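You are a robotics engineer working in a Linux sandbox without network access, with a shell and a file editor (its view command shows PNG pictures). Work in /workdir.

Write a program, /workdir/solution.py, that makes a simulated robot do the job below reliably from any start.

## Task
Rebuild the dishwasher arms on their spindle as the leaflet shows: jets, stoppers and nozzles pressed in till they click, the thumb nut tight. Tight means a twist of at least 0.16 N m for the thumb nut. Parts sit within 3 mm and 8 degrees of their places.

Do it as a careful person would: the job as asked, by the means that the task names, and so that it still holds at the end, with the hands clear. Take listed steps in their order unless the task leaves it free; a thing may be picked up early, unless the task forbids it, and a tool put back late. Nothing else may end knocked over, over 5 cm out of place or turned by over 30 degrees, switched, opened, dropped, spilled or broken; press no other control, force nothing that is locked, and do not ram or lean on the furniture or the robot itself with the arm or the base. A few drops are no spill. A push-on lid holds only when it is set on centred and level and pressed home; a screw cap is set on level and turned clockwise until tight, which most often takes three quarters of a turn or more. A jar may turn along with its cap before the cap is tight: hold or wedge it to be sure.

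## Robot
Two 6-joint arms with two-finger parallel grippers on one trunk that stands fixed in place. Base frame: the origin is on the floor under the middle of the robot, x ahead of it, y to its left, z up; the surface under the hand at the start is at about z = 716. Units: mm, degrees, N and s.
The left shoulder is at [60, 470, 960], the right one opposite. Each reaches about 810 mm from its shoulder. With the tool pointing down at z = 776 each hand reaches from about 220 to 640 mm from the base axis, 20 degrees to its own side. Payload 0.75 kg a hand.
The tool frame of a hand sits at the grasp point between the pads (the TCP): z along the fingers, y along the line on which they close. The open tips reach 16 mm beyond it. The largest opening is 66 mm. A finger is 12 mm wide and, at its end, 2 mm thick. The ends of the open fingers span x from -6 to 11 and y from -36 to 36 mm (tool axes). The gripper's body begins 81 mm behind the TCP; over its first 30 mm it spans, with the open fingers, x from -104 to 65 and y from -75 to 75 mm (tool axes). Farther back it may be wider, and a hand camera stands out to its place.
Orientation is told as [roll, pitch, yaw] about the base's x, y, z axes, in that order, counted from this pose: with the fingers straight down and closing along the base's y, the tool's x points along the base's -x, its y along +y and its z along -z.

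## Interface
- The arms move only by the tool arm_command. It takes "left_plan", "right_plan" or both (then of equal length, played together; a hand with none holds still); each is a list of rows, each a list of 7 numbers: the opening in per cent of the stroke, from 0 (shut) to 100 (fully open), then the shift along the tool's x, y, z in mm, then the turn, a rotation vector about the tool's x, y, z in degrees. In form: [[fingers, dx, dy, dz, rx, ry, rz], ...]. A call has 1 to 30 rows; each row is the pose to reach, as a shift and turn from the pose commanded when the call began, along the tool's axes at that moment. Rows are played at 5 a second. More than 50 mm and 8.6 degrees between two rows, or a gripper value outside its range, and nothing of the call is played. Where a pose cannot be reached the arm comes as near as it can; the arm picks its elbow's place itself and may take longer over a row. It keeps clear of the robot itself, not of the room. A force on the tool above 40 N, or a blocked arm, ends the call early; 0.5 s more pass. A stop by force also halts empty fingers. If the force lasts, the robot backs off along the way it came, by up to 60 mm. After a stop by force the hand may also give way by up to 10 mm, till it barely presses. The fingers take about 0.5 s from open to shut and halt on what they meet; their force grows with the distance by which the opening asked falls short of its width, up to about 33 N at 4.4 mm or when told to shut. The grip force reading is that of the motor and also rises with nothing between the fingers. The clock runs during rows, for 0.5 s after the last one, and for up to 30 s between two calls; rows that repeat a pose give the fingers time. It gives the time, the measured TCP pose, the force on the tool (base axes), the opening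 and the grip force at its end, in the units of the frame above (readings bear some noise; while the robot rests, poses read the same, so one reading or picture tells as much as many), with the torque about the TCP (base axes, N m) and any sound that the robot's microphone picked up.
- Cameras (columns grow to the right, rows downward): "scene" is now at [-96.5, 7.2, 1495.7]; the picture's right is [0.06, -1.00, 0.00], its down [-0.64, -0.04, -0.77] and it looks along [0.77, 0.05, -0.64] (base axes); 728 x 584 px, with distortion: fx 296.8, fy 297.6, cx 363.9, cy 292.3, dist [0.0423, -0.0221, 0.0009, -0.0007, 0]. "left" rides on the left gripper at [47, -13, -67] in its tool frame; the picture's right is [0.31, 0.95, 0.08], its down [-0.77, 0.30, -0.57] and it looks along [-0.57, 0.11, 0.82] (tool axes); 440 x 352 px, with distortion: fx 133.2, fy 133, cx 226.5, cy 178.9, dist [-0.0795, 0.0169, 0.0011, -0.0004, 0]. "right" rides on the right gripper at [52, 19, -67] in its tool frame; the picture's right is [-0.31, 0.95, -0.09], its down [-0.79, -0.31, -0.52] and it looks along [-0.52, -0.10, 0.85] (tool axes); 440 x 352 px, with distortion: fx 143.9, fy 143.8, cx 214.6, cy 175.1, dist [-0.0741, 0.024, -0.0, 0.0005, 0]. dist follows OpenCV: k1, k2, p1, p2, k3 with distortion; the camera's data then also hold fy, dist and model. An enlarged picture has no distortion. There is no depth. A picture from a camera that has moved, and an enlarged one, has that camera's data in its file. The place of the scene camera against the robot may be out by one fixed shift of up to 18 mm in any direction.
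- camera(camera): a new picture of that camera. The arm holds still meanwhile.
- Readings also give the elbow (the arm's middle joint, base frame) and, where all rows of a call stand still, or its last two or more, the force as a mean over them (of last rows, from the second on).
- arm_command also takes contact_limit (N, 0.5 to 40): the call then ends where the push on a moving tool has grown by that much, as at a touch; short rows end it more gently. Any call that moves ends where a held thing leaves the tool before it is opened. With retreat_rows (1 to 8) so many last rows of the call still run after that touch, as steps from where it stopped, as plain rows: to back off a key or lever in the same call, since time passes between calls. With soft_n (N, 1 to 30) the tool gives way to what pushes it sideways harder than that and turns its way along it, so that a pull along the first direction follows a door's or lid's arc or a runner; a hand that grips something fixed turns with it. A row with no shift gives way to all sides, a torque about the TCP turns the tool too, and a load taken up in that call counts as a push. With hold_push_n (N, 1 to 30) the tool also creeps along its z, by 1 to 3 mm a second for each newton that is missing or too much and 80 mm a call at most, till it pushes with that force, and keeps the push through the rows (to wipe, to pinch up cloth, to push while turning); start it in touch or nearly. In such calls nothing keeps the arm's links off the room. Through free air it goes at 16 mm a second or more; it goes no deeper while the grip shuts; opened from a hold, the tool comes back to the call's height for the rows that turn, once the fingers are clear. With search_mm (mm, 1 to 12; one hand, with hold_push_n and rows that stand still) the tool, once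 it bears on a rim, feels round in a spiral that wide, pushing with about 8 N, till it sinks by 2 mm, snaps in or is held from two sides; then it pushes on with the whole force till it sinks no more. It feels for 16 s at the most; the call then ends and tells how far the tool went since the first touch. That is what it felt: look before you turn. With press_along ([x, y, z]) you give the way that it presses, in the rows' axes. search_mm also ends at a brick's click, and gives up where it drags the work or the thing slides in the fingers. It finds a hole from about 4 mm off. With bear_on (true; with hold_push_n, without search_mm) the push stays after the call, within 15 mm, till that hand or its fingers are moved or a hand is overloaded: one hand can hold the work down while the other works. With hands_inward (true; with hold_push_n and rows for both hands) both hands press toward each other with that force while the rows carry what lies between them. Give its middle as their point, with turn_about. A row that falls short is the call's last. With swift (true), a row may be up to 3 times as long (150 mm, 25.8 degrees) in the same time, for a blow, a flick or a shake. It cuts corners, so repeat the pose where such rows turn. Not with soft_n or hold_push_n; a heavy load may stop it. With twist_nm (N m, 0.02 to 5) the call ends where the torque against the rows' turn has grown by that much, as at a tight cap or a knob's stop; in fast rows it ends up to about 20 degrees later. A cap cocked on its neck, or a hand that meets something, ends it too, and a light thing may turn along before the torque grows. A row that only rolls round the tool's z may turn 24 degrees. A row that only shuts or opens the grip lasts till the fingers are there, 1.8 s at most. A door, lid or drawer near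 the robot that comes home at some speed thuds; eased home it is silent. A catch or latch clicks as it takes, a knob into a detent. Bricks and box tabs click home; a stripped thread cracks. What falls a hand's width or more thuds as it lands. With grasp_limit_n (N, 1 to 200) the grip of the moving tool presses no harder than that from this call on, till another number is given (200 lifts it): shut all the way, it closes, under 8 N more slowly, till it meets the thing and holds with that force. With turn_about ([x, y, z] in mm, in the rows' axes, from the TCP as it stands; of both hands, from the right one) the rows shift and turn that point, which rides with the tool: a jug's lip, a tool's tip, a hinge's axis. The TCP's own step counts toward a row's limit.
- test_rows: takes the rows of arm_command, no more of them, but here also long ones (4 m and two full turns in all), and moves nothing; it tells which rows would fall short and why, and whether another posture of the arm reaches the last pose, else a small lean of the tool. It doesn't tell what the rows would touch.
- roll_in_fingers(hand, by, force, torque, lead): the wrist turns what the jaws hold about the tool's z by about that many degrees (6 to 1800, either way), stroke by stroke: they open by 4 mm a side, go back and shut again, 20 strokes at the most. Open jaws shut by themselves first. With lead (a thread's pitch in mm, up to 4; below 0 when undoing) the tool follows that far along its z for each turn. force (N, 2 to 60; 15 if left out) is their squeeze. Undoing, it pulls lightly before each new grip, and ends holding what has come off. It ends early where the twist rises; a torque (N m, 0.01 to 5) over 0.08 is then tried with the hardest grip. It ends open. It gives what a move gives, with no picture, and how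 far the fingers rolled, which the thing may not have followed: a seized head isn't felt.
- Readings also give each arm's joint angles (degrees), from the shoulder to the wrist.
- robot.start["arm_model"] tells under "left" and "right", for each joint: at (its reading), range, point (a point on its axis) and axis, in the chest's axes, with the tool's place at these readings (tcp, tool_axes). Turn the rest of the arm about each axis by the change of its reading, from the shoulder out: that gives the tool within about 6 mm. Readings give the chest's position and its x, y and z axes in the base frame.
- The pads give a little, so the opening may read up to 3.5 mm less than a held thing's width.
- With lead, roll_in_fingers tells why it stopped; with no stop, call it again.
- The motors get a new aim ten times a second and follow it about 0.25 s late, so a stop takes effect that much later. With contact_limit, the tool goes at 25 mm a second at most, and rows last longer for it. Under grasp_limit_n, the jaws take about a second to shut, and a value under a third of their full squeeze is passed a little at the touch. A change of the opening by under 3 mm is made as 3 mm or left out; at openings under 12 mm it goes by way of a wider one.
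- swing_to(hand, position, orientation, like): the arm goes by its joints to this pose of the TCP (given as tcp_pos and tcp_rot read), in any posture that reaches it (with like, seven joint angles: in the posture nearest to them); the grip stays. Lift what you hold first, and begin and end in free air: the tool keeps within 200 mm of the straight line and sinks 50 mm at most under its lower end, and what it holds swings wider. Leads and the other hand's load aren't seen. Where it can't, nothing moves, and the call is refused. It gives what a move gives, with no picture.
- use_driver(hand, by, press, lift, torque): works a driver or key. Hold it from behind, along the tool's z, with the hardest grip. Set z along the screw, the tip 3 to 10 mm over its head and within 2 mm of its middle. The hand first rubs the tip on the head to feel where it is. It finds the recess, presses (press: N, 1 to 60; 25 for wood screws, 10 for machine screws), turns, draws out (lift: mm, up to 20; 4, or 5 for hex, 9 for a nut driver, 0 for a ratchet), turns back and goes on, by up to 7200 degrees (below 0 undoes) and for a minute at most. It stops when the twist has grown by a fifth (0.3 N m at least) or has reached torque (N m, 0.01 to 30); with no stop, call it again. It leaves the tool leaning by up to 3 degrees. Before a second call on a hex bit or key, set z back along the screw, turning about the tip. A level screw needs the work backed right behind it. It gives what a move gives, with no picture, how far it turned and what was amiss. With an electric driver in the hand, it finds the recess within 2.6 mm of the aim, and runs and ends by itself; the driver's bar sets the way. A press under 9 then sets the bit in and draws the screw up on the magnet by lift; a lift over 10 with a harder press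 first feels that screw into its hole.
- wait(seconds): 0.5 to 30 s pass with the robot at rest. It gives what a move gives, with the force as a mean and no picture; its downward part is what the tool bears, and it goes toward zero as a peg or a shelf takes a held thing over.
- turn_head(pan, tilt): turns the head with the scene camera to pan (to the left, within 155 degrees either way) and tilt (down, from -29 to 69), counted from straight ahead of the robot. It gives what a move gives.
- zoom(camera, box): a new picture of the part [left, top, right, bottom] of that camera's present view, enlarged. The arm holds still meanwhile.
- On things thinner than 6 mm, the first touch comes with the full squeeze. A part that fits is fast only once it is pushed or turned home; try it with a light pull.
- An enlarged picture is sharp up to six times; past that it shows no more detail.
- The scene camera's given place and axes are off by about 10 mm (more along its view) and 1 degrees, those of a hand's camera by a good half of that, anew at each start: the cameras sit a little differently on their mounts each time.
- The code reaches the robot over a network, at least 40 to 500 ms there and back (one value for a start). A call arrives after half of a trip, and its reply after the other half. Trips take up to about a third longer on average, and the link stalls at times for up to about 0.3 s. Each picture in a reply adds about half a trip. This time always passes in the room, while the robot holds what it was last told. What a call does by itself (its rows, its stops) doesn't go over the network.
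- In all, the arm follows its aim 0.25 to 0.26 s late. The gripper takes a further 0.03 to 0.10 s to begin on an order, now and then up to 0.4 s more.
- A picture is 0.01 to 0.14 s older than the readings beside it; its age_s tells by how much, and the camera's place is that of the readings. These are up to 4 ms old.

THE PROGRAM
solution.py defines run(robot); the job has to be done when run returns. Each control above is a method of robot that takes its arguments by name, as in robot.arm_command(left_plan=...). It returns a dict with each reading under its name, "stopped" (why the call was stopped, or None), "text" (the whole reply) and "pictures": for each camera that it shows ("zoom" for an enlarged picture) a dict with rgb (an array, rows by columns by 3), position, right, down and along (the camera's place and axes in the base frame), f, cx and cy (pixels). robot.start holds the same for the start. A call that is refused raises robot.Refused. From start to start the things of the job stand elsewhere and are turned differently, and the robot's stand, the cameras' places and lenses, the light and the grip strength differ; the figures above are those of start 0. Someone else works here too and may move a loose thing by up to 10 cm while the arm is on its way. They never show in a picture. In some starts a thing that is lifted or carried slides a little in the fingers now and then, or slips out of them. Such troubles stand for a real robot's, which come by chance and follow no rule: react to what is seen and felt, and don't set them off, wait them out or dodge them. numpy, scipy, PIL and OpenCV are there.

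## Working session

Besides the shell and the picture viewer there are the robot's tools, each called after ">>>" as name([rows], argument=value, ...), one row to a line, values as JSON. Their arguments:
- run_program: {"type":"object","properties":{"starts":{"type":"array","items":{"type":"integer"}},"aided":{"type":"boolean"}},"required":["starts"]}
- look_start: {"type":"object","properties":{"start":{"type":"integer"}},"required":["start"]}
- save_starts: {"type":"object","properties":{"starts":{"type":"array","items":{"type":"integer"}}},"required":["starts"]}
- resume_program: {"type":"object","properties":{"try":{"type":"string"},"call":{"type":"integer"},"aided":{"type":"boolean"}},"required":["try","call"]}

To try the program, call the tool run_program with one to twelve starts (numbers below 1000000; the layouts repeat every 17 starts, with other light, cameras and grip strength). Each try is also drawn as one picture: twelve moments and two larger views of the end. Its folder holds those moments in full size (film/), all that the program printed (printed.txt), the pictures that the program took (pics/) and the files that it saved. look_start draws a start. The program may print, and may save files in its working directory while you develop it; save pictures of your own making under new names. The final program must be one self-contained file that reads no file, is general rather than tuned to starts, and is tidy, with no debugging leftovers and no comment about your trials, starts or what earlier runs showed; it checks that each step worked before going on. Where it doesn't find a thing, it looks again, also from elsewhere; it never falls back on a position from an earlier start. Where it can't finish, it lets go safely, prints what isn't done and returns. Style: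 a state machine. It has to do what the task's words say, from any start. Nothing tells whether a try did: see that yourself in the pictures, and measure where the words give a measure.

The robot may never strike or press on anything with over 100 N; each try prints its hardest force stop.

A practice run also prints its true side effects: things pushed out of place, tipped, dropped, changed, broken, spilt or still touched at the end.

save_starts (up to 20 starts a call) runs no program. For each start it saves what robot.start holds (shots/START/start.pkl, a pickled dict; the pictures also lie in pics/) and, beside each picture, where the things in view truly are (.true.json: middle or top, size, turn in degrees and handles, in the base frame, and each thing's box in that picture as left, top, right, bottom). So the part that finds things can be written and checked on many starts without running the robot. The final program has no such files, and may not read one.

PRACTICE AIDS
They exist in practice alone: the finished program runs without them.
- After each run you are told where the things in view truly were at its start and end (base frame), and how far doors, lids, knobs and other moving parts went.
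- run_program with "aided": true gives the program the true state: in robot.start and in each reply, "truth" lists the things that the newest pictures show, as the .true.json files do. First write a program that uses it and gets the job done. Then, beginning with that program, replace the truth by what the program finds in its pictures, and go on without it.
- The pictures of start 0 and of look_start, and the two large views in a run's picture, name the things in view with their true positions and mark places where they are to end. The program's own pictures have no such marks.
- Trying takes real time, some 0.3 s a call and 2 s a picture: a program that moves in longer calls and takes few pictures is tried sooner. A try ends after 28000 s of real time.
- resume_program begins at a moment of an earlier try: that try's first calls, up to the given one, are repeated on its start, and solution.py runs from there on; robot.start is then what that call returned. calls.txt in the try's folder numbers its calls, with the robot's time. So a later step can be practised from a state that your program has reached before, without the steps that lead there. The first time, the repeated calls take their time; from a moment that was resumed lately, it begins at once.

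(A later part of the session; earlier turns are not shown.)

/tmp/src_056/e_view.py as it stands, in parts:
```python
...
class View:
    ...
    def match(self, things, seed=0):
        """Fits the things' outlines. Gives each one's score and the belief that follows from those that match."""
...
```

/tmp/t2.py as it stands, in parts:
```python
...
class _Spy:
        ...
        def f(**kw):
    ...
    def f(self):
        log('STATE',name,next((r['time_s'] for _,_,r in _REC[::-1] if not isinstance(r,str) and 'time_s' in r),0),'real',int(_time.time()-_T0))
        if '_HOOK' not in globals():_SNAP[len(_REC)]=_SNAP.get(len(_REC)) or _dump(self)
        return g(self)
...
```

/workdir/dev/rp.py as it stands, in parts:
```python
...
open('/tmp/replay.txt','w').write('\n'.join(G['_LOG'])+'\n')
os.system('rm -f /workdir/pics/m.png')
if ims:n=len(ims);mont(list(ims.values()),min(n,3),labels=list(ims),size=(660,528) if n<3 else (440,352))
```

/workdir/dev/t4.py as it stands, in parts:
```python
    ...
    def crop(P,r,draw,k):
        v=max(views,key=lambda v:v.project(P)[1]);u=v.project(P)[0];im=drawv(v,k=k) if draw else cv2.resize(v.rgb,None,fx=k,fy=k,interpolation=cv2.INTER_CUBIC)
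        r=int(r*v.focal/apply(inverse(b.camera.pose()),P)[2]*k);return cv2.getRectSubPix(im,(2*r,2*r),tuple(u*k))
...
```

>>> run_program(starts=[100,101,102,103,104,105,106,107,108,109])

```text
start 100: the program ran to its end; ended at 2100 s after 1906 calls; force stops 0; side effects: none; picture: runs/056_start100/film.png
truly, at the start (base frame, mm): thrust washer middle [519.0, 42.0, 722.0], turned -114.0 degrees; wash arm middle [545.0, -168.0, 732.0], turned -106.0 degrees; spacer bush middle [510.0, -421.0, 727.0], turned -126.0 degrees; rinse arm middle [617.0, -176.0, 729.0], turned -100.0 degrees; wash jet middle [402.0, 160.0, 736.0], turned 60.0 degrees; wash jet middle [397.0, -405.0, 736.0], turned -38.0 degrees; wash jet middle [435.0, 129.0, 736.0], turned 96.0 degrees; wash jet middle [346.0, -369.0, 736.0], turned -159.0 degrees; wash jet middle [353.0, -412.0, 736.0], turned -128.0 degrees; wash jet middle [390.0, -362.0, 736.0], turned 84.0 degrees; clean-out stopper middle [434.0, -354.0, 736.0], turned 27.0 degrees; clean-out stopper middle [442.0, -398.0, 736.0], turned -160.0 degrees; rinse nozzle middle [404.0, 97.0, 736.0], turned -114.0 degrees; rinse nozzle middle [467.0, 98.0, 736.0], turned -33.0 degrees; rinse nozzle middle [437.0, 66.0, 736.0], turned -24.0 degrees; rinse nozzle middle [372.0, 128.0, 736.0], turned -158.0 degrees
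truly, at the end (base frame, mm): thrust washer middle [466.0, -160.0, 757.0], turned 116.0 degrees; wash arm middle [465.0, -160.0, 773.0], turned 85.0 degrees; spacer bush middle [465.0, -160.0, 794.0], turned -108.0 degrees; rinse arm middle [465.0, -160.0, 812.0], turned -95.0 degrees; wash jet middle [477.0, -26.0, 781.0], turned 10.0 degrees; wash jet middle [470.0, -105.0, 781.0], turned 92.0 degrees; wash jet middle [474.0, -65.0, 781.0], turned 36.0 degrees; wash jet middle [454.0, -294.0, 781.0], turned -81.0 degrees; wash jet middle [457.0, -255.0, 781.0], turned 10.0 degrees; wash jet middle [461.0, -215.0, 781.0], turned -160.0 degrees; clean-out stopper middle [450.0, -333.0, 781.0], turned 131.0 degrees; clean-out stopper middle [481.0, 13.0, 781.0], turned -44.0 degrees; rinse nozzle middle [458.0, -235.0, 819.0], turned -163.0 degrees; rinse nozzle middle [471.0, -85.0, 819.0], turned -98.0 degrees; rinse nozzle middle [453.0, -299.0, 820.0], turned -52.0 degrees; rinse nozzle middle [477.0, -20.0, 820.0], turned -174.0 degrees
The spray arms are rebuilt.

start 101: the program ran to its end; ended at 2466 s after 1878 calls; force stops 0; side effects: none; picture: runs/056_start101/film.png
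truly, at the start (base frame, mm): thrust washer middle [630.0, 163.0, 729.0], turned -107.0 degrees; wash arm middle [556.0, -108.0, 739.0], turned -87.0 degrees; spacer bush middle [522.0, 267.0, 734.0], turned -75.0 degrees; rinse arm middle [607.0, -57.0, 736.0], turned -89.0 degrees; wash jet middle [360.0, 196.0, 743.0], turned 104.0 degrees; wash jet middle [390.0, -333.0, 743.0], turned 129.0 degrees; wash jet middle [364.0, -390.0, 743.0], turned 3.0 degrees; wash jet middle [343.0, 156.0, 743.0], turned -109.0 degrees; wash jet middle [443.0, 162.0, 743.0], turned 9.0 degrees; wash jet middle [406.0, -374.0, 743.0], turned 95.0 degrees; clean-out stopper middle [432.0, -317.0, 743.0], turned -134.0 degrees; clean-out stopper middle [448.0, -358.0, 743.0], turned -44.0 degrees; rinse nozzle middle [348.0, -349.0, 743.0], turned 106.0 degrees; rinse nozzle middle [402.0, 179.0, 743.0], turned -152.0 degrees; rinse nozzle middle [385.0, 138.0, 743.0], turned -132.0 degrees; rinse nozzle middle [426.0, 121.0, 743.0], turned -32.0 degrees
truly, at the end (base frame, mm): thrust washer middle [476.0, -103.0, 764.0], turned 145.0 degrees; wash arm middle [475.0, -103.0, 780.0], turned -85.0 degrees; spacer bush middle [475.0, -103.0, 801.0], turned -144.0 degrees; rinse arm middle [475.0, -103.0, 819.0], turned -85.0 degrees; wash jet middle [464.0, 31.0, 788.0], turned 89.0 degrees; wash jet middle [483.0, -198.0, 788.0], turned -121.0 degrees; wash jet middle [486.0, -238.0, 788.0], turned 93.0 degrees; wash jet middle [471.0, -48.0, 788.0], turned -132.0 degrees; wash jet middle [468.0, -9.0, 788.0], turned -5.0 degrees; wash jet middle [480.0, -158.0, 788.0], turned 165.0 degrees; clean-out stopper middle [490.0, -277.0, 788.0], turned 0.0 degrees; clean-out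 stopper middle [461.0, 70.0, 788.0], turned 72.0 degrees; rinse nozzle middle [487.0, -243.0, 826.0], turned 102.0 degrees; rinse nozzle middle [463.0, 36.0, 826.0], turned -160.0 degrees; rinse nozzle middle [469.0, -28.0, 826.0], turned -179.0 degrees; rinse nozzle middle [481.0, -178.0, 826.0], turned -73.0 degrees
The spray arms are rebuilt.

start 102: the program ran to its end; ended at 2064 s after 1776 calls; force stops 0; side effects: none; picture: runs/056_start102/film.png
truly, at the start (base frame, mm): thrust washer middle [644.0, 125.0, 719.0], turned -57.0 degrees; wash arm middle [578.0, -95.0, 729.0], turned -99.0 degrees; spacer bush middle [511.0, 129.0, 724.0], turned -75.0 degrees; rinse arm middle [655.0, -119.0, 726.0], turned -96.0 degrees; wash jet middle [449.0, -437.0, 733.0], turned -52.0 degrees; wash jet middle [468.0, -397.0, 733.0], turned 75.0 degrees; wash jet middle [409.0, -418.0, 733.0], turned 62.0 degrees; wash jet middle [432.0, 196.0, 733.0], turned -122.0 degrees; wash jet middle [459.0, 139.0, 733.0], turned -38.0 degrees; wash jet middle [474.0, 181.0, 733.0], turned -157.0 degrees; clean-out stopper middle [375.0, 170.0, 733.0], turned 126.0 degrees; clean-out stopper middle [389.0, 211.0, 733.0], turned -65.0 degrees; rinse nozzle middle [368.0, -398.0, 733.0], turned 20.0 degrees; rinse nozzle middle [387.0, -359.0, 733.0], turned -50.0 degrees; rinse nozzle middle [417.0, 155.0, 733.0], turned -90.0 degrees; rinse nozzle middle [427.0, -378.0, 733.0], turned -61.0 degrees
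truly, at the end (base frame, mm): thrust washer middle [496.0, -120.0, 754.0], turned -177.0 degrees; wash arm middle [496.0, -120.0, 770.0], turned -87.0 degrees; spacer bush middle [496.0, -120.0, 791.0], turned -121.0 degrees; rinse arm middle [496.0, -120.0, 809.0], turned -87.0 degrees; wash jet middle [502.0, -255.0, 778.0], turned -23.0 degrees; wash jet middle [499.0, -175.0, 778.0], turned 124.0 degrees; wash jet middle [500.0, -215.0, 778.0], turned 96.0 degrees; wash jet middle [489.0, 15.0, 778.0], turned -160.0 degrees; wash jet middle [493.0, -65.0, 778.0], turned -73.0 degrees; wash jet middle [491.0, -25.0, 778.0], turned 169.0 degrees; clean-out stopper middle [504.0, -294.0, 778.0], turned 86.0 degrees; clean-out stopper middle [487.0, 54.0, 778.0], turned -98.0 degrees; rinse nozzle middle [502.0, -260.0, 816.0], turned 39.0 degrees; rinse nozzle middle [492.0, -45.0, 816.0], turned -61.0 degrees; rinse nozzle middle [489.0, 20.0, 816.0], turned -67.0 degrees; rinse nozzle middle [499.0, -195.0, 816.0], turned -51.0 degrees
The spray arms are rebuilt.

start 103: the program ran to its end; ended at 2163 s after 1904 calls; force stops 0; side effects: none; picture: runs/056_start103/film.png
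truly, at the start (base frame, mm): thrust washer middle [511.0, 231.0, 723.0], turned -70.0 degrees; wash arm middle [538.0, -88.0, 733.0], turned -73.0 degrees; spacer bush middle [569.0, 195.0, 728.0], turned -101.0 degrees; rinse arm middle [612.0, -88.0, 730.0], turned -84.0 degrees; wash jet middle [317.0, 130.0, 737.0], turned -48.0 degrees; wash jet middle [336.0, -385.0, 737.0], turned 130.0 degrees; wash jet middle [346.0, 164.0, 737.0], turned -126.0 degrees; wash jet middle [352.0, -426.0, 737.0], turned -171.0 degrees; wash jet middle [375.0, 198.0, 737.0], turned 43.0 degrees; wash jet middle [409.0, 170.0, 737.0], turned -74.0 degrees; clean-out stopper middle [419.0, -352.0, 737.0], turned -22.0 degrees; clean-out stopper middle [435.0, -392.0, 737.0], turned 76.0 degrees; rinse nozzle middle [351.0, 101.0, 737.0], turned 58.0 degrees; rinse nozzle middle [380.0, 136.0, 737.0], turned 24.0 degrees; rinse nozzle middle [377.0, -368.0, 737.0], turned -78.0 degrees; rinse nozzle middle [394.0, -409.0, 737.0], turned -51.0 degrees
truly, at the end (base frame, mm): thrust washer middle [468.0, -94.0, 758.0], turned -136.0 degrees; wash arm middle [468.0, -95.0, 774.0], turned -87.0 degrees; spacer bush middle [468.0, -95.0, 795.0], turned -177.0 degrees; rinse arm middle [468.0, -95.0, 813.0], turned -87.0 degrees; wash jet middle [471.0, -150.0, 782.0], turned -67.0 degrees; wash jet middle [476.0, -230.0, 782.0], turned -153.0 degrees; wash jet middle [465.0, -40.0, 782.0], turned 178.0 degrees; wash jet middle [474.0, -190.0, 782.0], turned -74.0 degrees; wash jet middle [460.0, 40.0, 782.0], turned 34.0 degrees; wash jet middle [463.0, 0.0, 782.0], turned -81.0 degrees; clean-out stopper middle [478.0, -269.0, 782.0], turned 79.0 degrees; clean-out stopper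 middle [458.0, 79.0, 782.0], turned 168.0 degrees; rinse nozzle middle [464.0, -20.0, 820.0], turned 40.0 degrees; rinse nozzle middle [460.0, 44.0, 820.0], turned 26.0 degrees; rinse nozzle middle [476.0, -235.0, 820.0], turned -30.0 degrees; rinse nozzle middle [472.0, -170.0, 820.0], turned -7.0 degrees
The spray arms are rebuilt.

start 104: the program ran to its end; ended at 2719 s after 2108 calls; force stops 1, the hardest at 40 N; side effects: none; picture: runs/056_start104/film.png
truly, at the start (base frame, mm): thrust washer middle [486.0, 52.0, 723.0], turned -82.0 degrees; wash arm middle [608.0, -208.0, 733.0], turned -92.0 degrees; spacer bush middle [647.0, 81.0, 728.0], turned -67.0 degrees; rinse arm middle [545.0, -173.0, 730.0], turned -96.0 degrees; wash jet middle [344.0, 122.0, 737.0], turned 115.0 degrees; wash jet middle [361.0, 81.0, 737.0], turned -139.0 degrees; wash jet middle [386.0, 139.0, 737.0], turned -62.0 degrees; wash jet middle [403.0, 98.0, 737.0], turned 23.0 degrees; wash jet middle [427.0, 156.0, 737.0], turned 4.0 degrees; wash jet middle [363.0, -438.0, 737.0], turned -83.0 degrees; clean-out stopper middle [393.0, -404.0, 737.0], turned -67.0 degrees; clean-out stopper middle [426.0, -433.0, 737.0], turned -170.0 degrees; rinse nozzle middle [444.0, 115.0, 737.0], turned -142.0 degrees; rinse nozzle middle [367.0, -501.0, 737.0], turned -173.0 degrees; rinse nozzle middle [334.0, -472.0, 737.0], turned 155.0 degrees; rinse nozzle middle [397.0, -467.0, 737.0], turned 88.0 degrees
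truly, at the end (base frame, mm): thrust washer middle [465.0, -179.0, 758.0], turned 175.0 degrees; wash arm middle [464.0, -179.0, 774.0], turned -95.0 degrees; spacer bush middle [464.0, -179.0, 795.0], turned 160.0 degrees; rinse arm middle [464.0, -178.0, 813.0], turned -95.0 degrees; wash jet middle [469.0, -124.0, 782.0], turned 99.0 degrees; wash jet middle [457.0, -274.0, 782.0], turned -176.0 degrees; wash jet middle [472.0, -85.0, 782.0], turned -90.0 degrees; wash jet middle [460.0, -234.0, 782.0], turned 8.0 degrees; wash jet middle [475.0, -45.0, 782.0], turned -21.0 degrees; wash jet middle [453.0, -314.0, 782.0], turned -40.0 degrees; clean-out stopper middle [450.0, -353.0, 782.0], turned -14.0 degrees; clean-out stopper middle [478.0, -6.0, 782.0], turned -96.0 degrees; rinse nozzle middle [477.0, -39.0, 820.0], turned -179.0 degrees; rinse nozzle middle [471.0, -104.0, 820.0], turned 8.0 degrees; rinse nozzle middle [458.0, -253.0, 821.0], turned -165.0 degrees; rinse nozzle middle [452.0, -318.0, 820.0], turned 130.0 degrees
The spray arms are rebuilt.

start 105: the program ran to its end; ended at 2230 s after 1850 calls; force stops 0; side effects: none; picture: runs/056_start105/film.png
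truly, at the start (base frame, mm): thrust washer middle [454.0, 146.0, 721.0], turned -95.0 degrees; wash arm middle [485.0, -97.0, 731.0], turned -98.0 degrees; spacer bush middle [498.0, 132.0, 726.0], turned -100.0 degrees; rinse arm middle [564.0, -71.0, 728.0], turned -87.0 degrees; wash jet middle [391.0, -395.0, 736.0], turned 18.0 degrees; wash jet middle [329.0, -387.0, 735.0], turned -37.0 degrees; wash jet middle [365.0, -360.0, 735.0], turned 51.0 degrees; wash jet middle [253.0, 200.0, 735.0], turned -162.0 degrees; wash jet middle [343.0, 201.0, 735.0], turned -170.0 degrees; wash jet middle [344.0, 157.0, 735.0], turned 165.0 degrees; clean-out stopper middle [401.0, -333.0, 735.0], turned -142.0 degrees; clean-out stopper middle [427.0, -369.0, 735.0], turned -79.0 degrees; rinse nozzle middle [299.0, 156.0, 735.0], turned -39.0 degrees; rinse nozzle middle [298.0, 200.0, 735.0], turned -145.0 degrees; rinse nozzle middle [355.0, -422.0, 735.0], turned -76.0 degrees; rinse nozzle middle [254.0, 156.0, 735.0], turned 106.0 degrees
truly, at the end (base frame, mm): thrust washer middle [408.0, -97.0, 756.0], turned -131.0 degrees; wash arm middle [408.0, -98.0, 772.0], turned 92.0 degrees; spacer bush middle [408.0, -98.0, 793.0], turned -149.0 degrees; rinse arm middle [408.0, -97.0, 811.0], turned -88.0 degrees; wash jet middle [410.0, -153.0, 780.0], turned -167.0 degrees; wash jet middle [414.0, -233.0, 780.0], turned 21.0 degrees; wash jet middle [412.0, -193.0, 780.0], turned -133.0 degrees; wash jet middle [404.0, -3.0, 780.0], turned -74.0 degrees; wash jet middle [402.0, 37.0, 780.0], turned 170.0 degrees; wash jet middle [406.0, -43.0, 780.0], turned 175.0 degrees; clean-out stopper middle [415.0, -272.0, 780.0], turned -64.0 degrees; clean-out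 stopper middle [401.0, 76.0, 780.0], turned 16.0 degrees; rinse nozzle middle [405.0, -22.0, 819.0], turned -8.0 degrees; rinse nozzle middle [403.0, 43.0, 818.0], turned -146.0 degrees; rinse nozzle middle [412.0, -237.0, 818.0], turned -48.0 degrees; rinse nozzle middle [410.0, -172.0, 818.0], turned 11.0 degrees
The spray arms are rebuilt.

start 106: the program ran to its end; ended at 1962 s after 1935 calls; force stops 0; side effects: none; picture: runs/056_start106/film.png
truly, at the start (base frame, mm): thrust washer middle [538.0, 94.0, 719.0], turned -45.0 degrees; wash arm middle [547.0, -131.0, 729.0], turned -99.0 degrees; spacer bush middle [606.0, -435.0, 724.0], turned -110.0 degrees; rinse arm middle [606.0, -173.0, 726.0], turned -90.0 degrees; wash jet middle [377.0, 208.0, 733.0], turned 19.0 degrees; wash jet middle [463.0, 157.0, 733.0], turned 154.0 degrees; wash jet middle [422.0, 204.0, 733.0], turned -2.0 degrees; wash jet middle [418.0, 161.0, 733.0], turned -38.0 degrees; wash jet middle [467.0, 201.0, 733.0], turned -10.0 degrees; wash jet middle [440.0, -425.0, 733.0], turned -88.0 degrees; clean-out stopper middle [484.0, -433.0, 733.0], turned -84.0 degrees; clean-out stopper middle [477.0, -476.0, 733.0], turned 140.0 degrees; rinse nozzle middle [396.0, -418.0, 733.0], turned 116.0 degrees; rinse nozzle middle [388.0, -461.0, 733.0], turned 104.0 degrees; rinse nozzle middle [374.0, 164.0, 733.0], turned -43.0 degrees; rinse nozzle middle [433.0, -469.0, 733.0], turned -46.0 degrees
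truly, at the end (base frame, mm): thrust washer middle [481.0, -140.0, 754.0], turned -144.0 degrees; wash arm middle [481.0, -140.0, 770.0], turned -93.0 degrees; spacer bush middle [481.0, -140.0, 791.0], turned -91.0 degrees; rinse arm middle [480.0, -140.0, 809.0], turned -93.0 degrees; wash jet middle [488.0, -6.0, 778.0], turned 29.0 degrees; wash jet middle [476.0, -235.0, 778.0], turned 118.0 degrees; wash jet middle [486.0, -45.0, 778.0], turned -48.0 degrees; wash jet middle [478.0, -195.0, 778.0], turned -66.0 degrees; wash jet middle [484.0, -85.0, 778.0], turned -48.0 degrees; wash jet middle [474.0, -275.0, 778.0], turned 96.0 degrees; clean-out stopper middle [490.0, 33.0, 778.0], turned 61.0 degrees; clean-out stopper middle [472.0, -314.0, 778.0], turned -94.0 degrees; rinse nozzle middle [484.0, -65.0, 816.0], turned 154.0 degrees; rinse nozzle middle [477.0, -215.0, 816.0], turned 133.0 degrees; rinse nozzle middle [487.0, 0.0, 816.0], turned -23.0 degrees; rinse nozzle middle [473.0, -280.0, 816.0], turned -79.0 degrees
The spray arms are rebuilt.

start 107: the program ran to its end; ended at 2629 s after 1997 calls; force stops 0; side effects: none; picture: runs/056_start107/film.png
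truly, at the start (base frame, mm): thrust washer middle [601.0, 76.0, 725.0], turned -73.0 degrees; wash arm middle [614.0, -158.0, 735.0], turned -86.0 degrees; spacer bush middle [580.0, -470.0, 730.0], turned -95.0 degrees; rinse arm middle [550.0, -150.0, 732.0], turned -83.0 degrees; wash jet middle [294.0, -455.0, 739.0], turned 38.0 degrees; wash jet middle [382.0, -438.0, 739.0], turned -3.0 degrees; wash jet middle [338.0, -447.0, 739.0], turned -111.0 degrees; wash jet middle [391.0, -481.0, 739.0], turned 2.0 degrees; wash jet middle [348.0, 39.0, 740.0], turned 108.0 degrees; wash jet middle [370.0, 76.0, 739.0], turned 134.0 degrees; clean-out stopper middle [448.0, 31.0, 739.0], turned -2.0 degrees; clean-out stopper middle [425.0, -7.0, 739.0], turned 12.0 degrees; rinse nozzle middle [346.0, -490.0, 739.0], turned 42.0 degrees; rinse nozzle middle [386.0, 16.0, 739.0], turned 109.0 degrees; rinse nozzle middle [409.0, 53.0, 739.0], turned -161.0 degrees; rinse nozzle middle [302.0, -499.0, 739.0], turned -103.0 degrees
truly, at the end (base frame, mm): thrust washer middle [466.0, -156.0, 760.0], turned -153.0 degrees; wash arm middle [466.0, -156.0, 776.0], turned -92.0 degrees; spacer bush middle [466.0, -156.0, 797.0], turned -70.0 degrees; rinse arm middle [466.0, -156.0, 815.0], turned -92.0 degrees; wash jet middle [463.0, -251.0, 784.0], turned 85.0 degrees; wash jet middle [468.0, -101.0, 784.0], turned 55.0 degrees; wash jet middle [464.0, -211.0, 784.0], turned -51.0 degrees; wash jet middle [461.0, -291.0, 784.0], turned 28.0 degrees; wash jet middle [471.0, -21.0, 784.0], turned -82.0 degrees; wash jet middle [470.0, -61.0, 784.0], turned -60.0 degrees; clean-out stopper middle [460.0, -330.0, 784.0], turned 154.0 degrees; clean-out stopper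 middle [473.0, 18.0, 784.0], turned 166.0 degrees; rinse nozzle middle [464.0, -231.0, 822.0], turned 78.0 degrees; rinse nozzle middle [468.0, -81.0, 823.0], turned 95.0 degrees; rinse nozzle middle [470.0, -16.0, 823.0], turned 179.0 degrees; rinse nozzle middle [462.0, -296.0, 822.0], turned -76.0 degrees
The spray arms are rebuilt.

start 108: the program ran to its end; ended at 2477 s after 1944 calls; force stops 0; side effects: none; picture: runs/056_start108/film.png
truly, at the start (base frame, mm): thrust washer middle [578.0, 67.0, 719.0], turned -78.0 degrees; wash arm middle [558.0, -159.0, 729.0], turned -97.0 degrees; spacer bush middle [576.0, 162.0, 724.0], turned -103.0 degrees; rinse arm middle [622.0, -164.0, 726.0], turned -92.0 degrees; wash jet middle [456.0, -482.0, 733.0], turned -44.0 degrees; wash jet middle [441.0, 67.0, 733.0], turned 58.0 degrees; wash jet middle [395.0, -467.0, 733.0], turned -11.0 degrees; wash jet middle [423.0, 107.0, 733.0], turned 128.0 degrees; wash jet middle [506.0, 143.0, 733.0], turned -11.0 degrees; wash jet middle [523.0, 103.0, 733.0], turned 15.0 degrees; clean-out stopper middle [473.0, -421.0, 733.0], turned -99.0 degrees; clean-out stopper middle [495.0, -459.0, 733.0], turned -68.0 degrees; rinse nozzle middle [434.0, -444.0, 733.0], turned 64.0 degrees; rinse nozzle middle [418.0, -505.0, 733.0], turned -24.0 degrees; rinse nozzle middle [482.0, 85.0, 733.0], turned -4.0 degrees; rinse nozzle middle [464.0, 125.0, 733.0], turned 57.0 degrees
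truly, at the end (base frame, mm): thrust washer middle [460.0, -159.0, 754.0], turned -162.0 degrees; wash arm middle [460.0, -159.0, 770.0], turned -92.0 degrees; spacer bush middle [460.0, -159.0, 791.0], turned -169.0 degrees; rinse arm middle [461.0, -159.0, 809.0], turned -92.0 degrees; wash jet middle [457.0, -254.0, 778.0], turned 115.0 degrees; wash jet middle [458.0, -214.0, 778.0], turned 43.0 degrees; wash jet middle [456.0, -294.0, 778.0], turned 42.0 degrees; wash jet middle [464.0, -64.0, 778.0], turned 93.0 degrees; wash jet middle [465.0, -24.0, 778.0], turned -36.0 degrees; wash jet middle [462.0, -104.0, 778.0], turned -39.0 degrees; clean-out stopper middle [454.0, -333.0, 778.0], turned -12.0 degrees; clean-out stopper middle [467.0, 15.0, 778.0], turned 38.0 degrees; rinse nozzle middle [459.0, -233.0, 817.0], turned 103.0 degrees; rinse nozzle middle [457.0, -298.0, 816.0], turned 15.0 degrees; rinse nozzle middle [463.0, -84.0, 816.0], turned -100.0 degrees; rinse nozzle middle [465.0, -19.0, 816.0], turned 54.0 degrees
The spray arms are rebuilt.

start 109: the program ran to its end; ended at 2232 s after 1771 calls; force stops 0; side effects: none; picture: runs/056_start109/film.png
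truly, at the start (base frame, mm): thrust washer middle [584.0, 70.0, 722.0], turned -121.0 degrees; wash arm middle [558.0, -155.0, 732.0], turned -99.0 degrees; spacer bush middle [546.0, -498.0, 727.0], turned -104.0 degrees; rinse arm middle [616.0, -195.0, 729.0], turned -101.0 degrees; wash jet middle [476.0, -460.0, 736.0], turned 2.0 degrees; wash jet middle [508.0, -429.0, 736.0], turned -130.0 degrees; wash jet middle [384.0, 132.0, 736.0], turned -61.0 degrees; wash jet middle [476.0, -397.0, 736.0], turned -72.0 degrees; wash jet middle [413.0, -396.0, 736.0], turned -67.0 degrees; wash jet middle [418.0, 79.0, 736.0], turned -62.0 degrees; clean-out stopper middle [330.0, 100.0, 736.0], turned -150.0 degrees; clean-out stopper middle [341.0, 143.0, 736.0], turned -82.0 degrees; rinse nozzle middle [444.0, -365.0, 736.0], turned 8.0 degrees; rinse nozzle middle [428.0, 122.0, 736.0], turned 123.0 degrees; rinse nozzle middle [374.0, 89.0, 736.0], turned 118.0 degrees; rinse nozzle middle [445.0, -428.0, 736.0], turned 102.0 degrees
truly, at the end (base frame, mm): thrust washer middle [467.0, -169.0, 757.0], turned 140.0 degrees; wash arm middle [467.0, -169.0, 773.0], turned -93.0 degrees; spacer bush middle [467.0, -169.0, 794.0], turned -70.0 degrees; rinse arm middle [467.0, -169.0, 812.0], turned -94.0 degrees; wash jet middle [459.0, -304.0, 781.0], turned 25.0 degrees; wash jet middle [462.0, -264.0, 781.0], turned -79.0 degrees; wash jet middle [475.0, -34.0, 781.0], turned -115.0 degrees; wash jet middle [464.0, -224.0, 781.0], turned 20.0 degrees; wash jet middle [471.0, -114.0, 781.0], turned -34.0 degrees; wash jet middle [473.0, -74.0, 781.0], turned -99.0 degrees; clean-out stopper middle [457.0, -343.0, 781.0], turned 162.0 degrees; clean-out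 stopper middle [478.0, 5.0, 781.0], turned -128.0 degrees; rinse nozzle middle [463.0, -244.0, 819.0], turned -10.0 degrees; rinse nozzle middle [472.0, -94.0, 819.0], turned 63.0 degrees; rinse nozzle middle [476.0, -29.0, 819.0], turned 76.0 degrees; rinse nozzle middle [459.0, -309.0, 819.0], turned 115.0 degrees
The spray arms are rebuilt.
```

```bash
cd /workdir; ls runs/056_start100 runs/056_start100/film; ls runs/056_start100/pics | tail -4; ls runs/056_start100/pics | head -24 | tr '\n' ' '; tail -3 runs/056_start100/calls.txt; python3 - <<'E'
import glob,re
from PIL import Image,ImageDraw
ims=[]
for d in sorted(glob.glob('/workdir/runs/056_*')):
    fs=sorted(glob.glob(d+'/pics/*.png')+glob.glob(d+'/pics/*.jpg'),key=lambda f:int(re.match(r'\d+',f.split('/')[-1])[0]))
    im=Image.open(fs[-1]).convert('RGB'); w,h=im.size
    im=im.crop((0,int(h*.12),w,int(h*.82))).resize((520,292)); ImageDraw.Draw(im).text((3,3),d[-3:],fill=(255,0,255)); ims.append(im)
M=Image.new('RGB',(520*3,292*4))
for i,im in enumerate(ims): M.paste(im,(i%3*520,i//3*292))
M.save('/workdir/pics/ends056.png')
E
```

```text
runs/056_start100:
calls.txt
film
film.png
pics
printed.txt
solution.py

runs/056_start100/film:
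00_0s.png
01_65s.png
02_118s.png
03_190s.png
04_299s.png
05_460s.png
06_746s.png
07_919s.png
08_1136s.png
09_1399s.png
10_1722s.png
11_2100s.png
997_zoom.json
997_zoom.png
999_zoom.json
999_zoom.png
000_left.json 000_left.png 000_right.json 000_right.png 000_scene.json 000_scene.png 004_scene.json 004_scene.png 005_zoom.json 005_zoom.png 006_zoom.json 006_zoom.png 007_zoom.json 007_zoom.png 008_zoom.json 008_zoom.png 009_zoom.json 009_zoom.png 010_zoom.json 010_zoom.png 011_zoom.json 011_zoom.png 013_zoom.json 013_zoom.png 1904 2098.8 s arm_command
1905 2099.5 s swing_to
1906 2099.6 s zoom
```

View /workdir/pics/ends056.png

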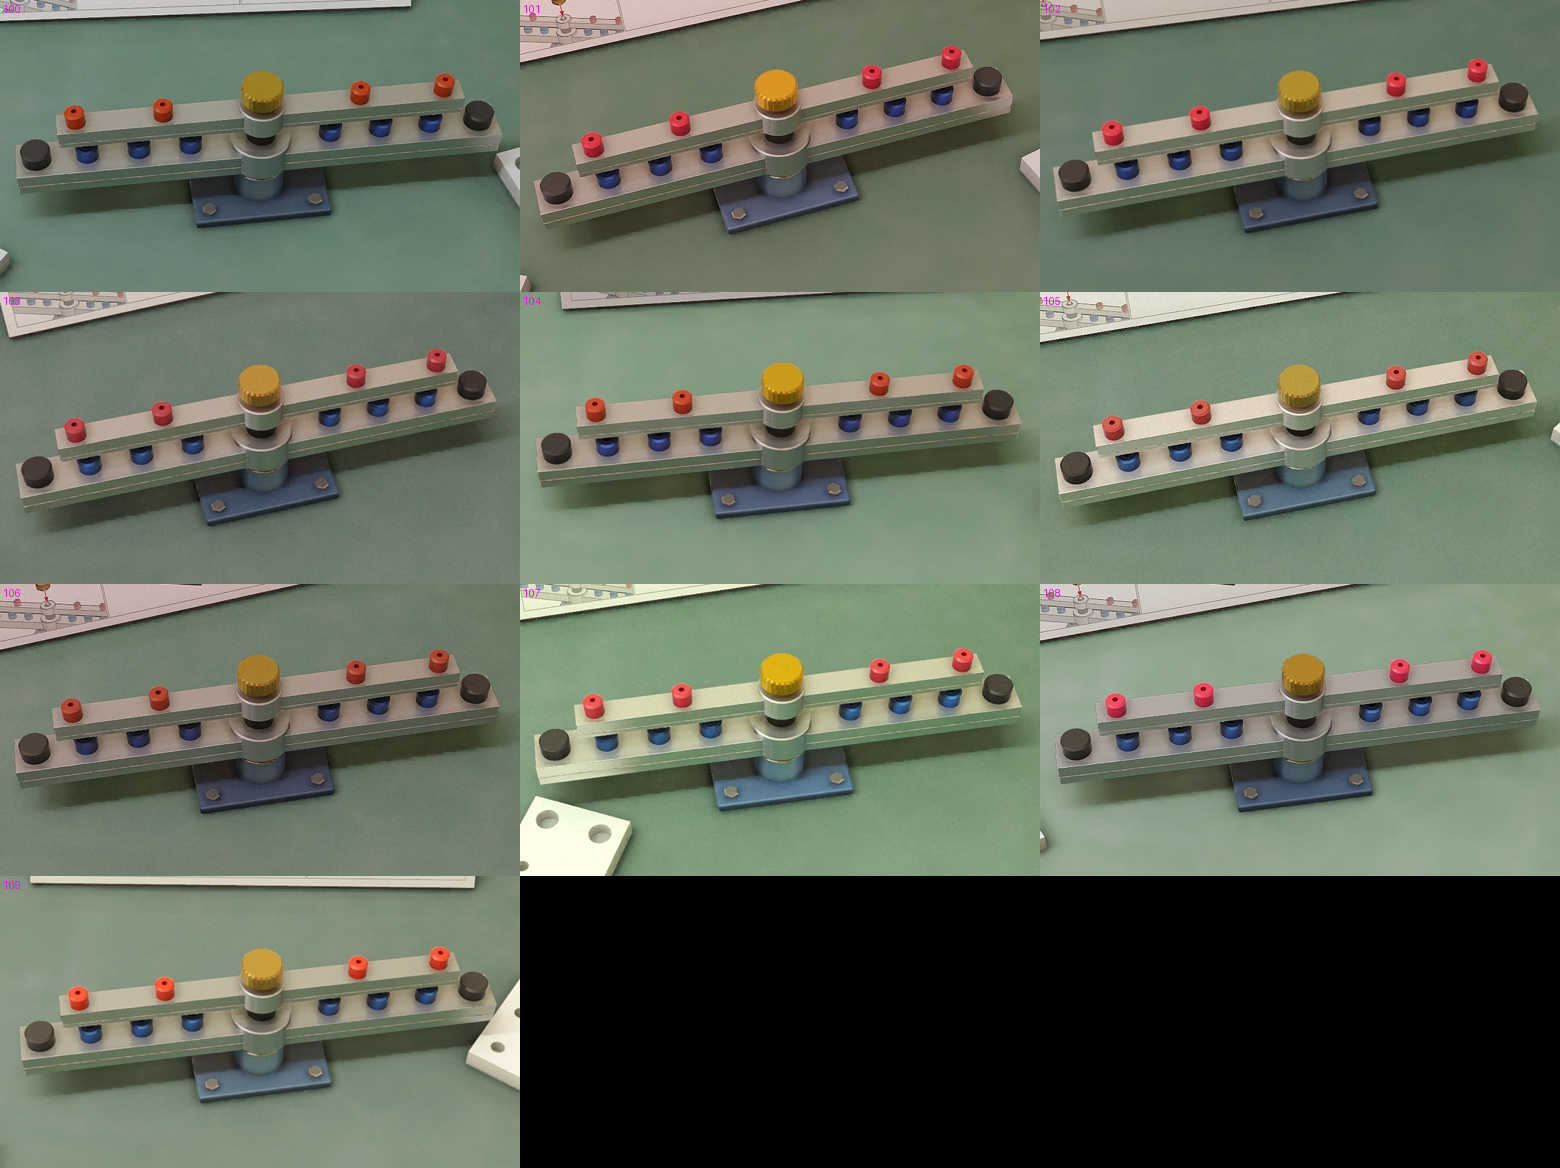

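```bash
cd /workdir && cat > dev/fin.py <<'E'
# fin.py PREFIX: recoveries and montages of final-build runs
import glob,re,sys
from PIL import Image,ImageDraw
import numpy as np
def grid(ims,n,name):
    w,h=ims[0].size;M=Image.new('RGB',(w*n,h*-(-len(ims)//n)))
    for i,im in enumerate(ims): M.paste(im,(i%n*w,i//n*h))
    M.save('/workdir/pics/%s.png'%name)
def lab(im,t): ImageDraw.Draw(im).text((3,3),t,fill=(255,0,255));return im
E,L,R=[],[],[]
for d in sorted(glob.glob('/workdir/runs/%s_*'%sys.argv[1])):
    t=d.split('start')[-1]
    C=[l.split() for l in open(d+'/calls.txt') if l[0].isdigit()]
    rec=[C[i][0] for i in range(len(C)-1) if C[i][3]==C[i+1][3]=='wait']
    print(t,'recoveries at',rec,'pull waits',sum(c[3]=='wait' for c in C)-2*len(rec),[' '.join(c)[:90] for c in C if len(c)>4][:5])
    fs=sorted(glob.glob(d+'/pics/*.png'),key=lambda f:int(re.match(r'\d+',f.split('/')[-1])[0]))
    im=Image.open(fs[-1]).convert('RGB'); w,h=im.size
    E.append(lab(im.crop((0,int(h*.17),w,int(h*.77))).resize((400,193)),t))
    L.append(lab(Image.open(d+'/pics/009_zoom.png').convert('RGB').crop((60,0,668,300)).resize((400,197)),t))
    F=sorted(glob.glob(d+'/film/*.png'))
    a,b=(Image.open(f).convert('RGB') for f in (d+'/pics/004_scene.png',F[-1]))
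    b=b.resize(a.size)
    R.append(lab(Image.blend(a,b,.5).crop((100,180,560,390)),t))
grid(E,3,'ends');grid(L,3,'leaf');grid(R,3,'racks')
E
python3 dev/fin.py 056
```

```text
100 recoveries at [] pull waits 48 []
101 recoveries at [] pull waits 31 []Traceback (most recent call last):
  File "/workdir/dev/fin.py", line 21, in <module>
    a,b=(Image.open(f).convert('RGB') for f in (d+'/pics/004_scene.png',F[-1]))
    ^^^
  File "/workdir/dev/fin.py", line 21, in <genexpr>
    a,b=(Image.open(f).convert('RGB') for f in (d+'/pics/004_scene.png',F[-1]))
         ~~~~~~~~~~^^^
    fp = builtins.open(filename, "rb")
FileNotFoundError: [Errno 2] No such file or directory: '/workdir/runs/056_start101/pics/004_scene.png'
```

View /workdir/pics/leaf.png

```text
The path /workdir/pics/leaf.png does not exist. Please provide a valid path.
```

View /workdir/pics/racks.png

```text
The path /workdir/pics/racks.png does not exist. Please provide a valid path.
```

```bash
cd /workdir && head -12 runs/056_start101/calls.txt; ls runs/056_start101/pics | sort -n | head -24 | tr '\n' ' '; for d in runs/056*; do echo $d $(head -8 $d/calls.txt | awk '{print $4}' | tr '\n' ' ') $(ls $d/pics | wc -l) ; done; df -h /workdir | tail -1
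```

```text
1 1.2 s swing_to
2 3.7 s swing_to
3 5.2 s turn_head
4 5.5 s camera
5 5.9 s zoom
6 6.4 s zoom
7 6.9 s zoom
8 7.3 s zoom
9 7.8 s zoom
10 8.3 s zoom
11 22.2 s zoom
12 22.7 s zoom
000_left.json 000_left.png 000_right.json 000_right.png 000_scene.json 000_scene.png 005_scene.json 005_scene.png 006_zoom.json 006_zoom.png 007_zoom.json 007_zoom.png 008_zoom.json 008_zoom.png 009_zoom.json 009_zoom.png 010_zoom.json 010_zoom.png 011_zoom.json 011_zoom.png 012_zoom.json 012_zoom.png 014_zoom.json 014_zoom.png runs/056_start100 swing_to swing_to turn_head camera zoom zoom zoom zoom 1178
runs/056_start101 swing_to swing_to turn_head camera zoom zoom zoom zoom 1172
runs/056_start102 swing_to swing_to turn_head camera zoom zoom zoom zoom 1108
runs/056_start103 swing_to swing_to turn_head camera zoom zoom zoom zoom 1206
runs/056_start104 swing_to swing_to turn_head camera zoom zoom zoom zoom 1366
runs/056_start105 swing_to swing_to turn_head camera zoom zoom zoom zoom 1184
runs/056_start106 swing_to swing_to turn_head camera zoom zoom zoom zoom 1218
runs/056_start107 swing_to swing_to turn_head camera zoom zoom zoom zoom 1270
runs/056_start108 swing_to swing_to turn_head camera zoom zoom zoom zoom 1226
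runs/056_start109 swing_to swing_to turn_head camera zoom zoom zoom zoom 1122
/dev/vda        252G   15G   67G  19% /
```

```bash
cd /workdir && sed -i "s#d+'/pics/009_zoom.png'#fs[8]#; s#d+'/pics/004_scene.png'#fs[3]#" dev/fin.py && python3 dev/fin.py 056
```

```text
100 recoveries at [] pull waits 48 []
101 recoveries at [] pull waits 31 []
102 recoveries at [] pull waits 39 []
103 recoveries at [] pull waits 29 []
104 recoveries at ['1353'] pull waits 9 []
105 recoveries at ['97'] pull waits 38 []
106 recoveries at ['429', '1300'] pull waits 9 []
107 recoveries at ['1173', '1214', '1254', '1258'] pull waits 26 []
108 recoveries at ['1230', '1262', '1306', '1310'] pull waits 22 []
109 recoveries at [] pull waits 25 []
```

View /workdir/pics/leaf.png

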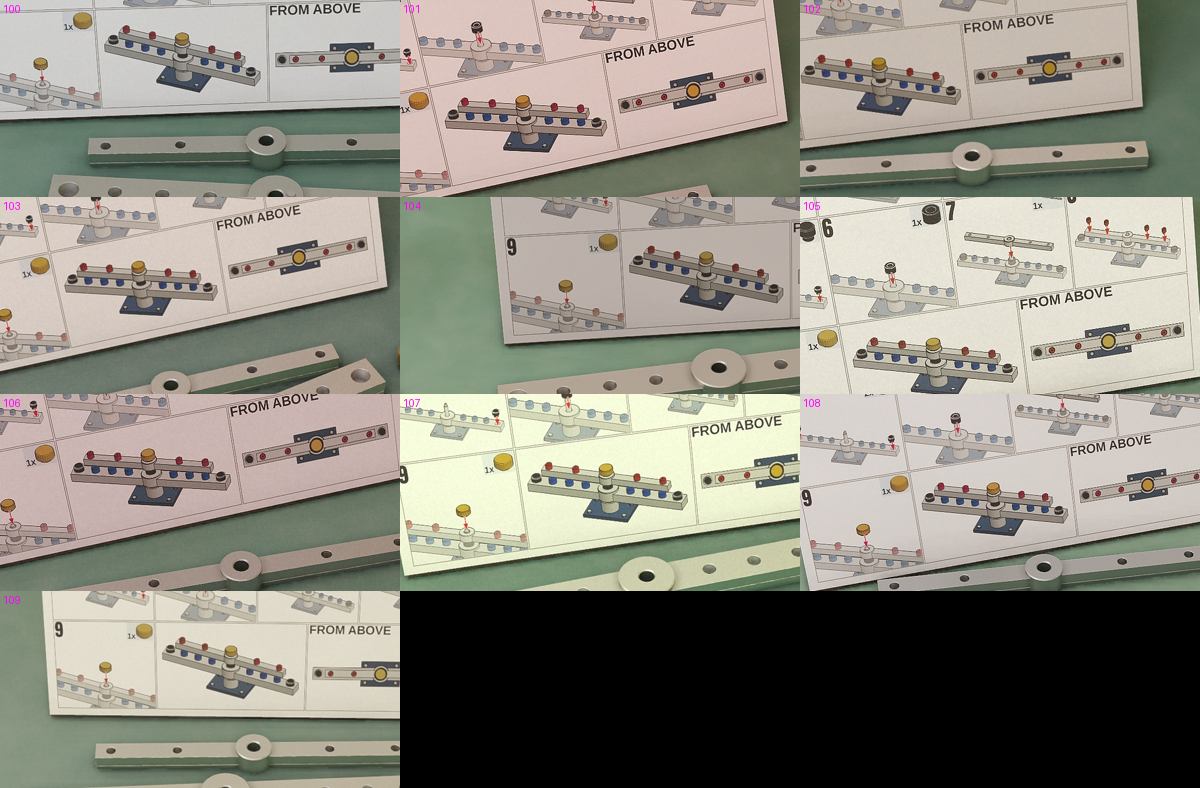

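View /workdir/pics/racks.png

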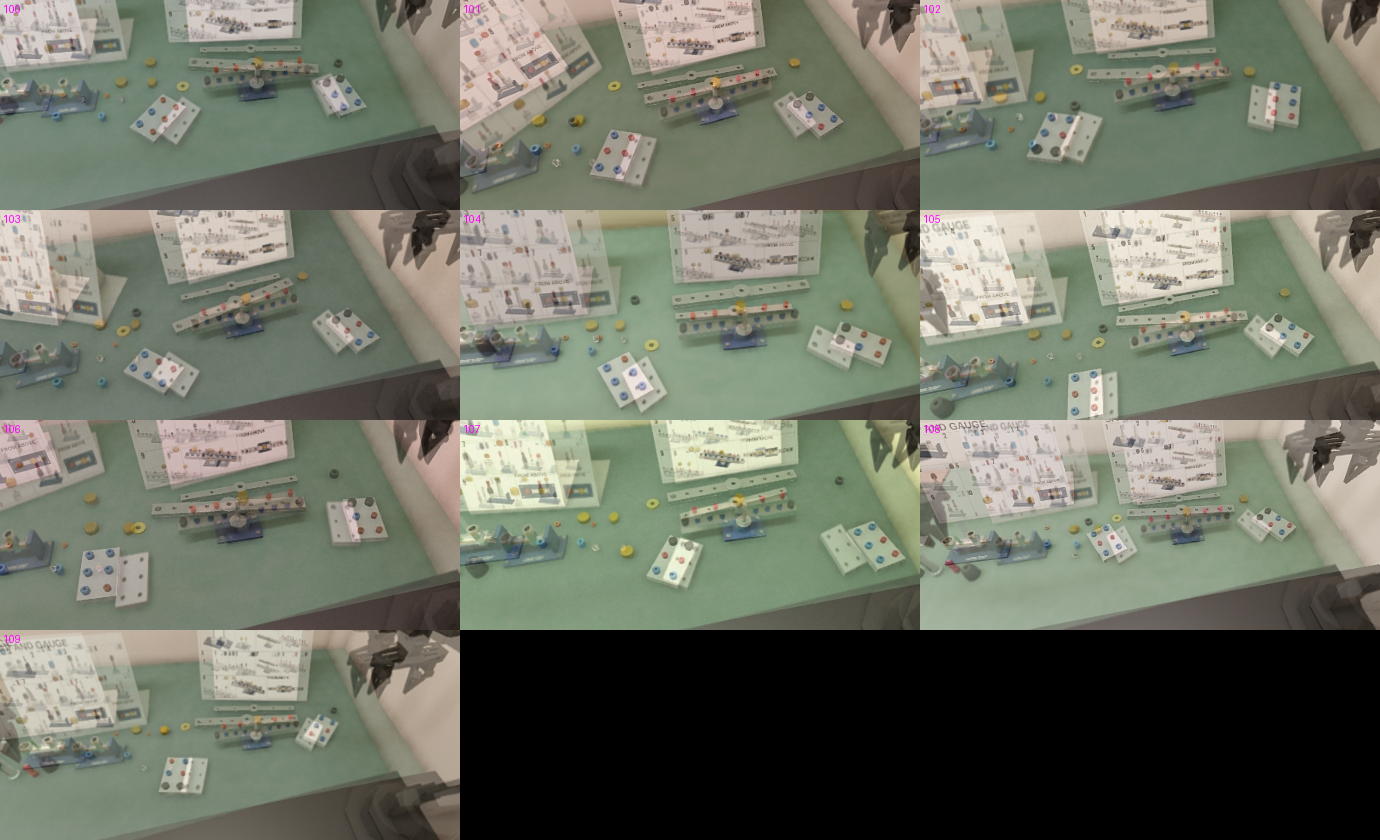

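```bash
cd /workdir && sed -i "s#(fs\[3\],F\[-1\])#(F[1],F[-1])#; s#crop((100,180,560,390))#resize((728,584)).crop((130,190,530,380))#" dev/fin.py && python3 dev/fin.py 056 >/dev/null; cat > dev/at.py <<'E'
# at.py RUN:CALL... : the two pictures before a call and the one after (final-build runs)
import glob,re,sys
from PIL import Image,ImageDraw
ims=[]
for a in sys.argv[1:]:
    run,n=a.split(':');n=int(n);d=glob.glob('/workdir/runs/'+run.replace('_','_start'))[0]
    C=[l.split() for l in open(d+'/calls.txt') if l[0].isdigit()]
    Z=[int(c[0]) for c in C if c[3] in('zoom','camera')]
    fs=sorted(glob.glob(d+'/pics/*.png'),key=lambda f:int(re.match(r'\d+',f.split('/')[-1])[0]))[3:]
    assert len(fs)==len(Z),(len(fs),len(Z))
    k=max(i for i,z in enumerate(Z) if z<=n)
    im=Image.open(fs[k]).convert('RGB').resize((330,264));ImageDraw.Draw(im).text((3,3),'%s %d'%(run,Z[k]),fill=(255,0,255));ims.append(im)
n=min(4,len(ims));M=Image.new('RGB',(330*n,264*-(-len(ims)//n)))
for i,im in enumerate(ims): M.paste(im,(i%n*330,i//n*264))
M.save('/workdir/pics/m.png')
E
python3 dev/at.py 056_104:1353 056_105:97 056_106:429 056_106:1300 056_107:1173 056_107:1214 056_107:1254 056_107:1258 056_108:1230 056_108:1262 056_108:1306 056_108:1310
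```

```text
(no output)
```

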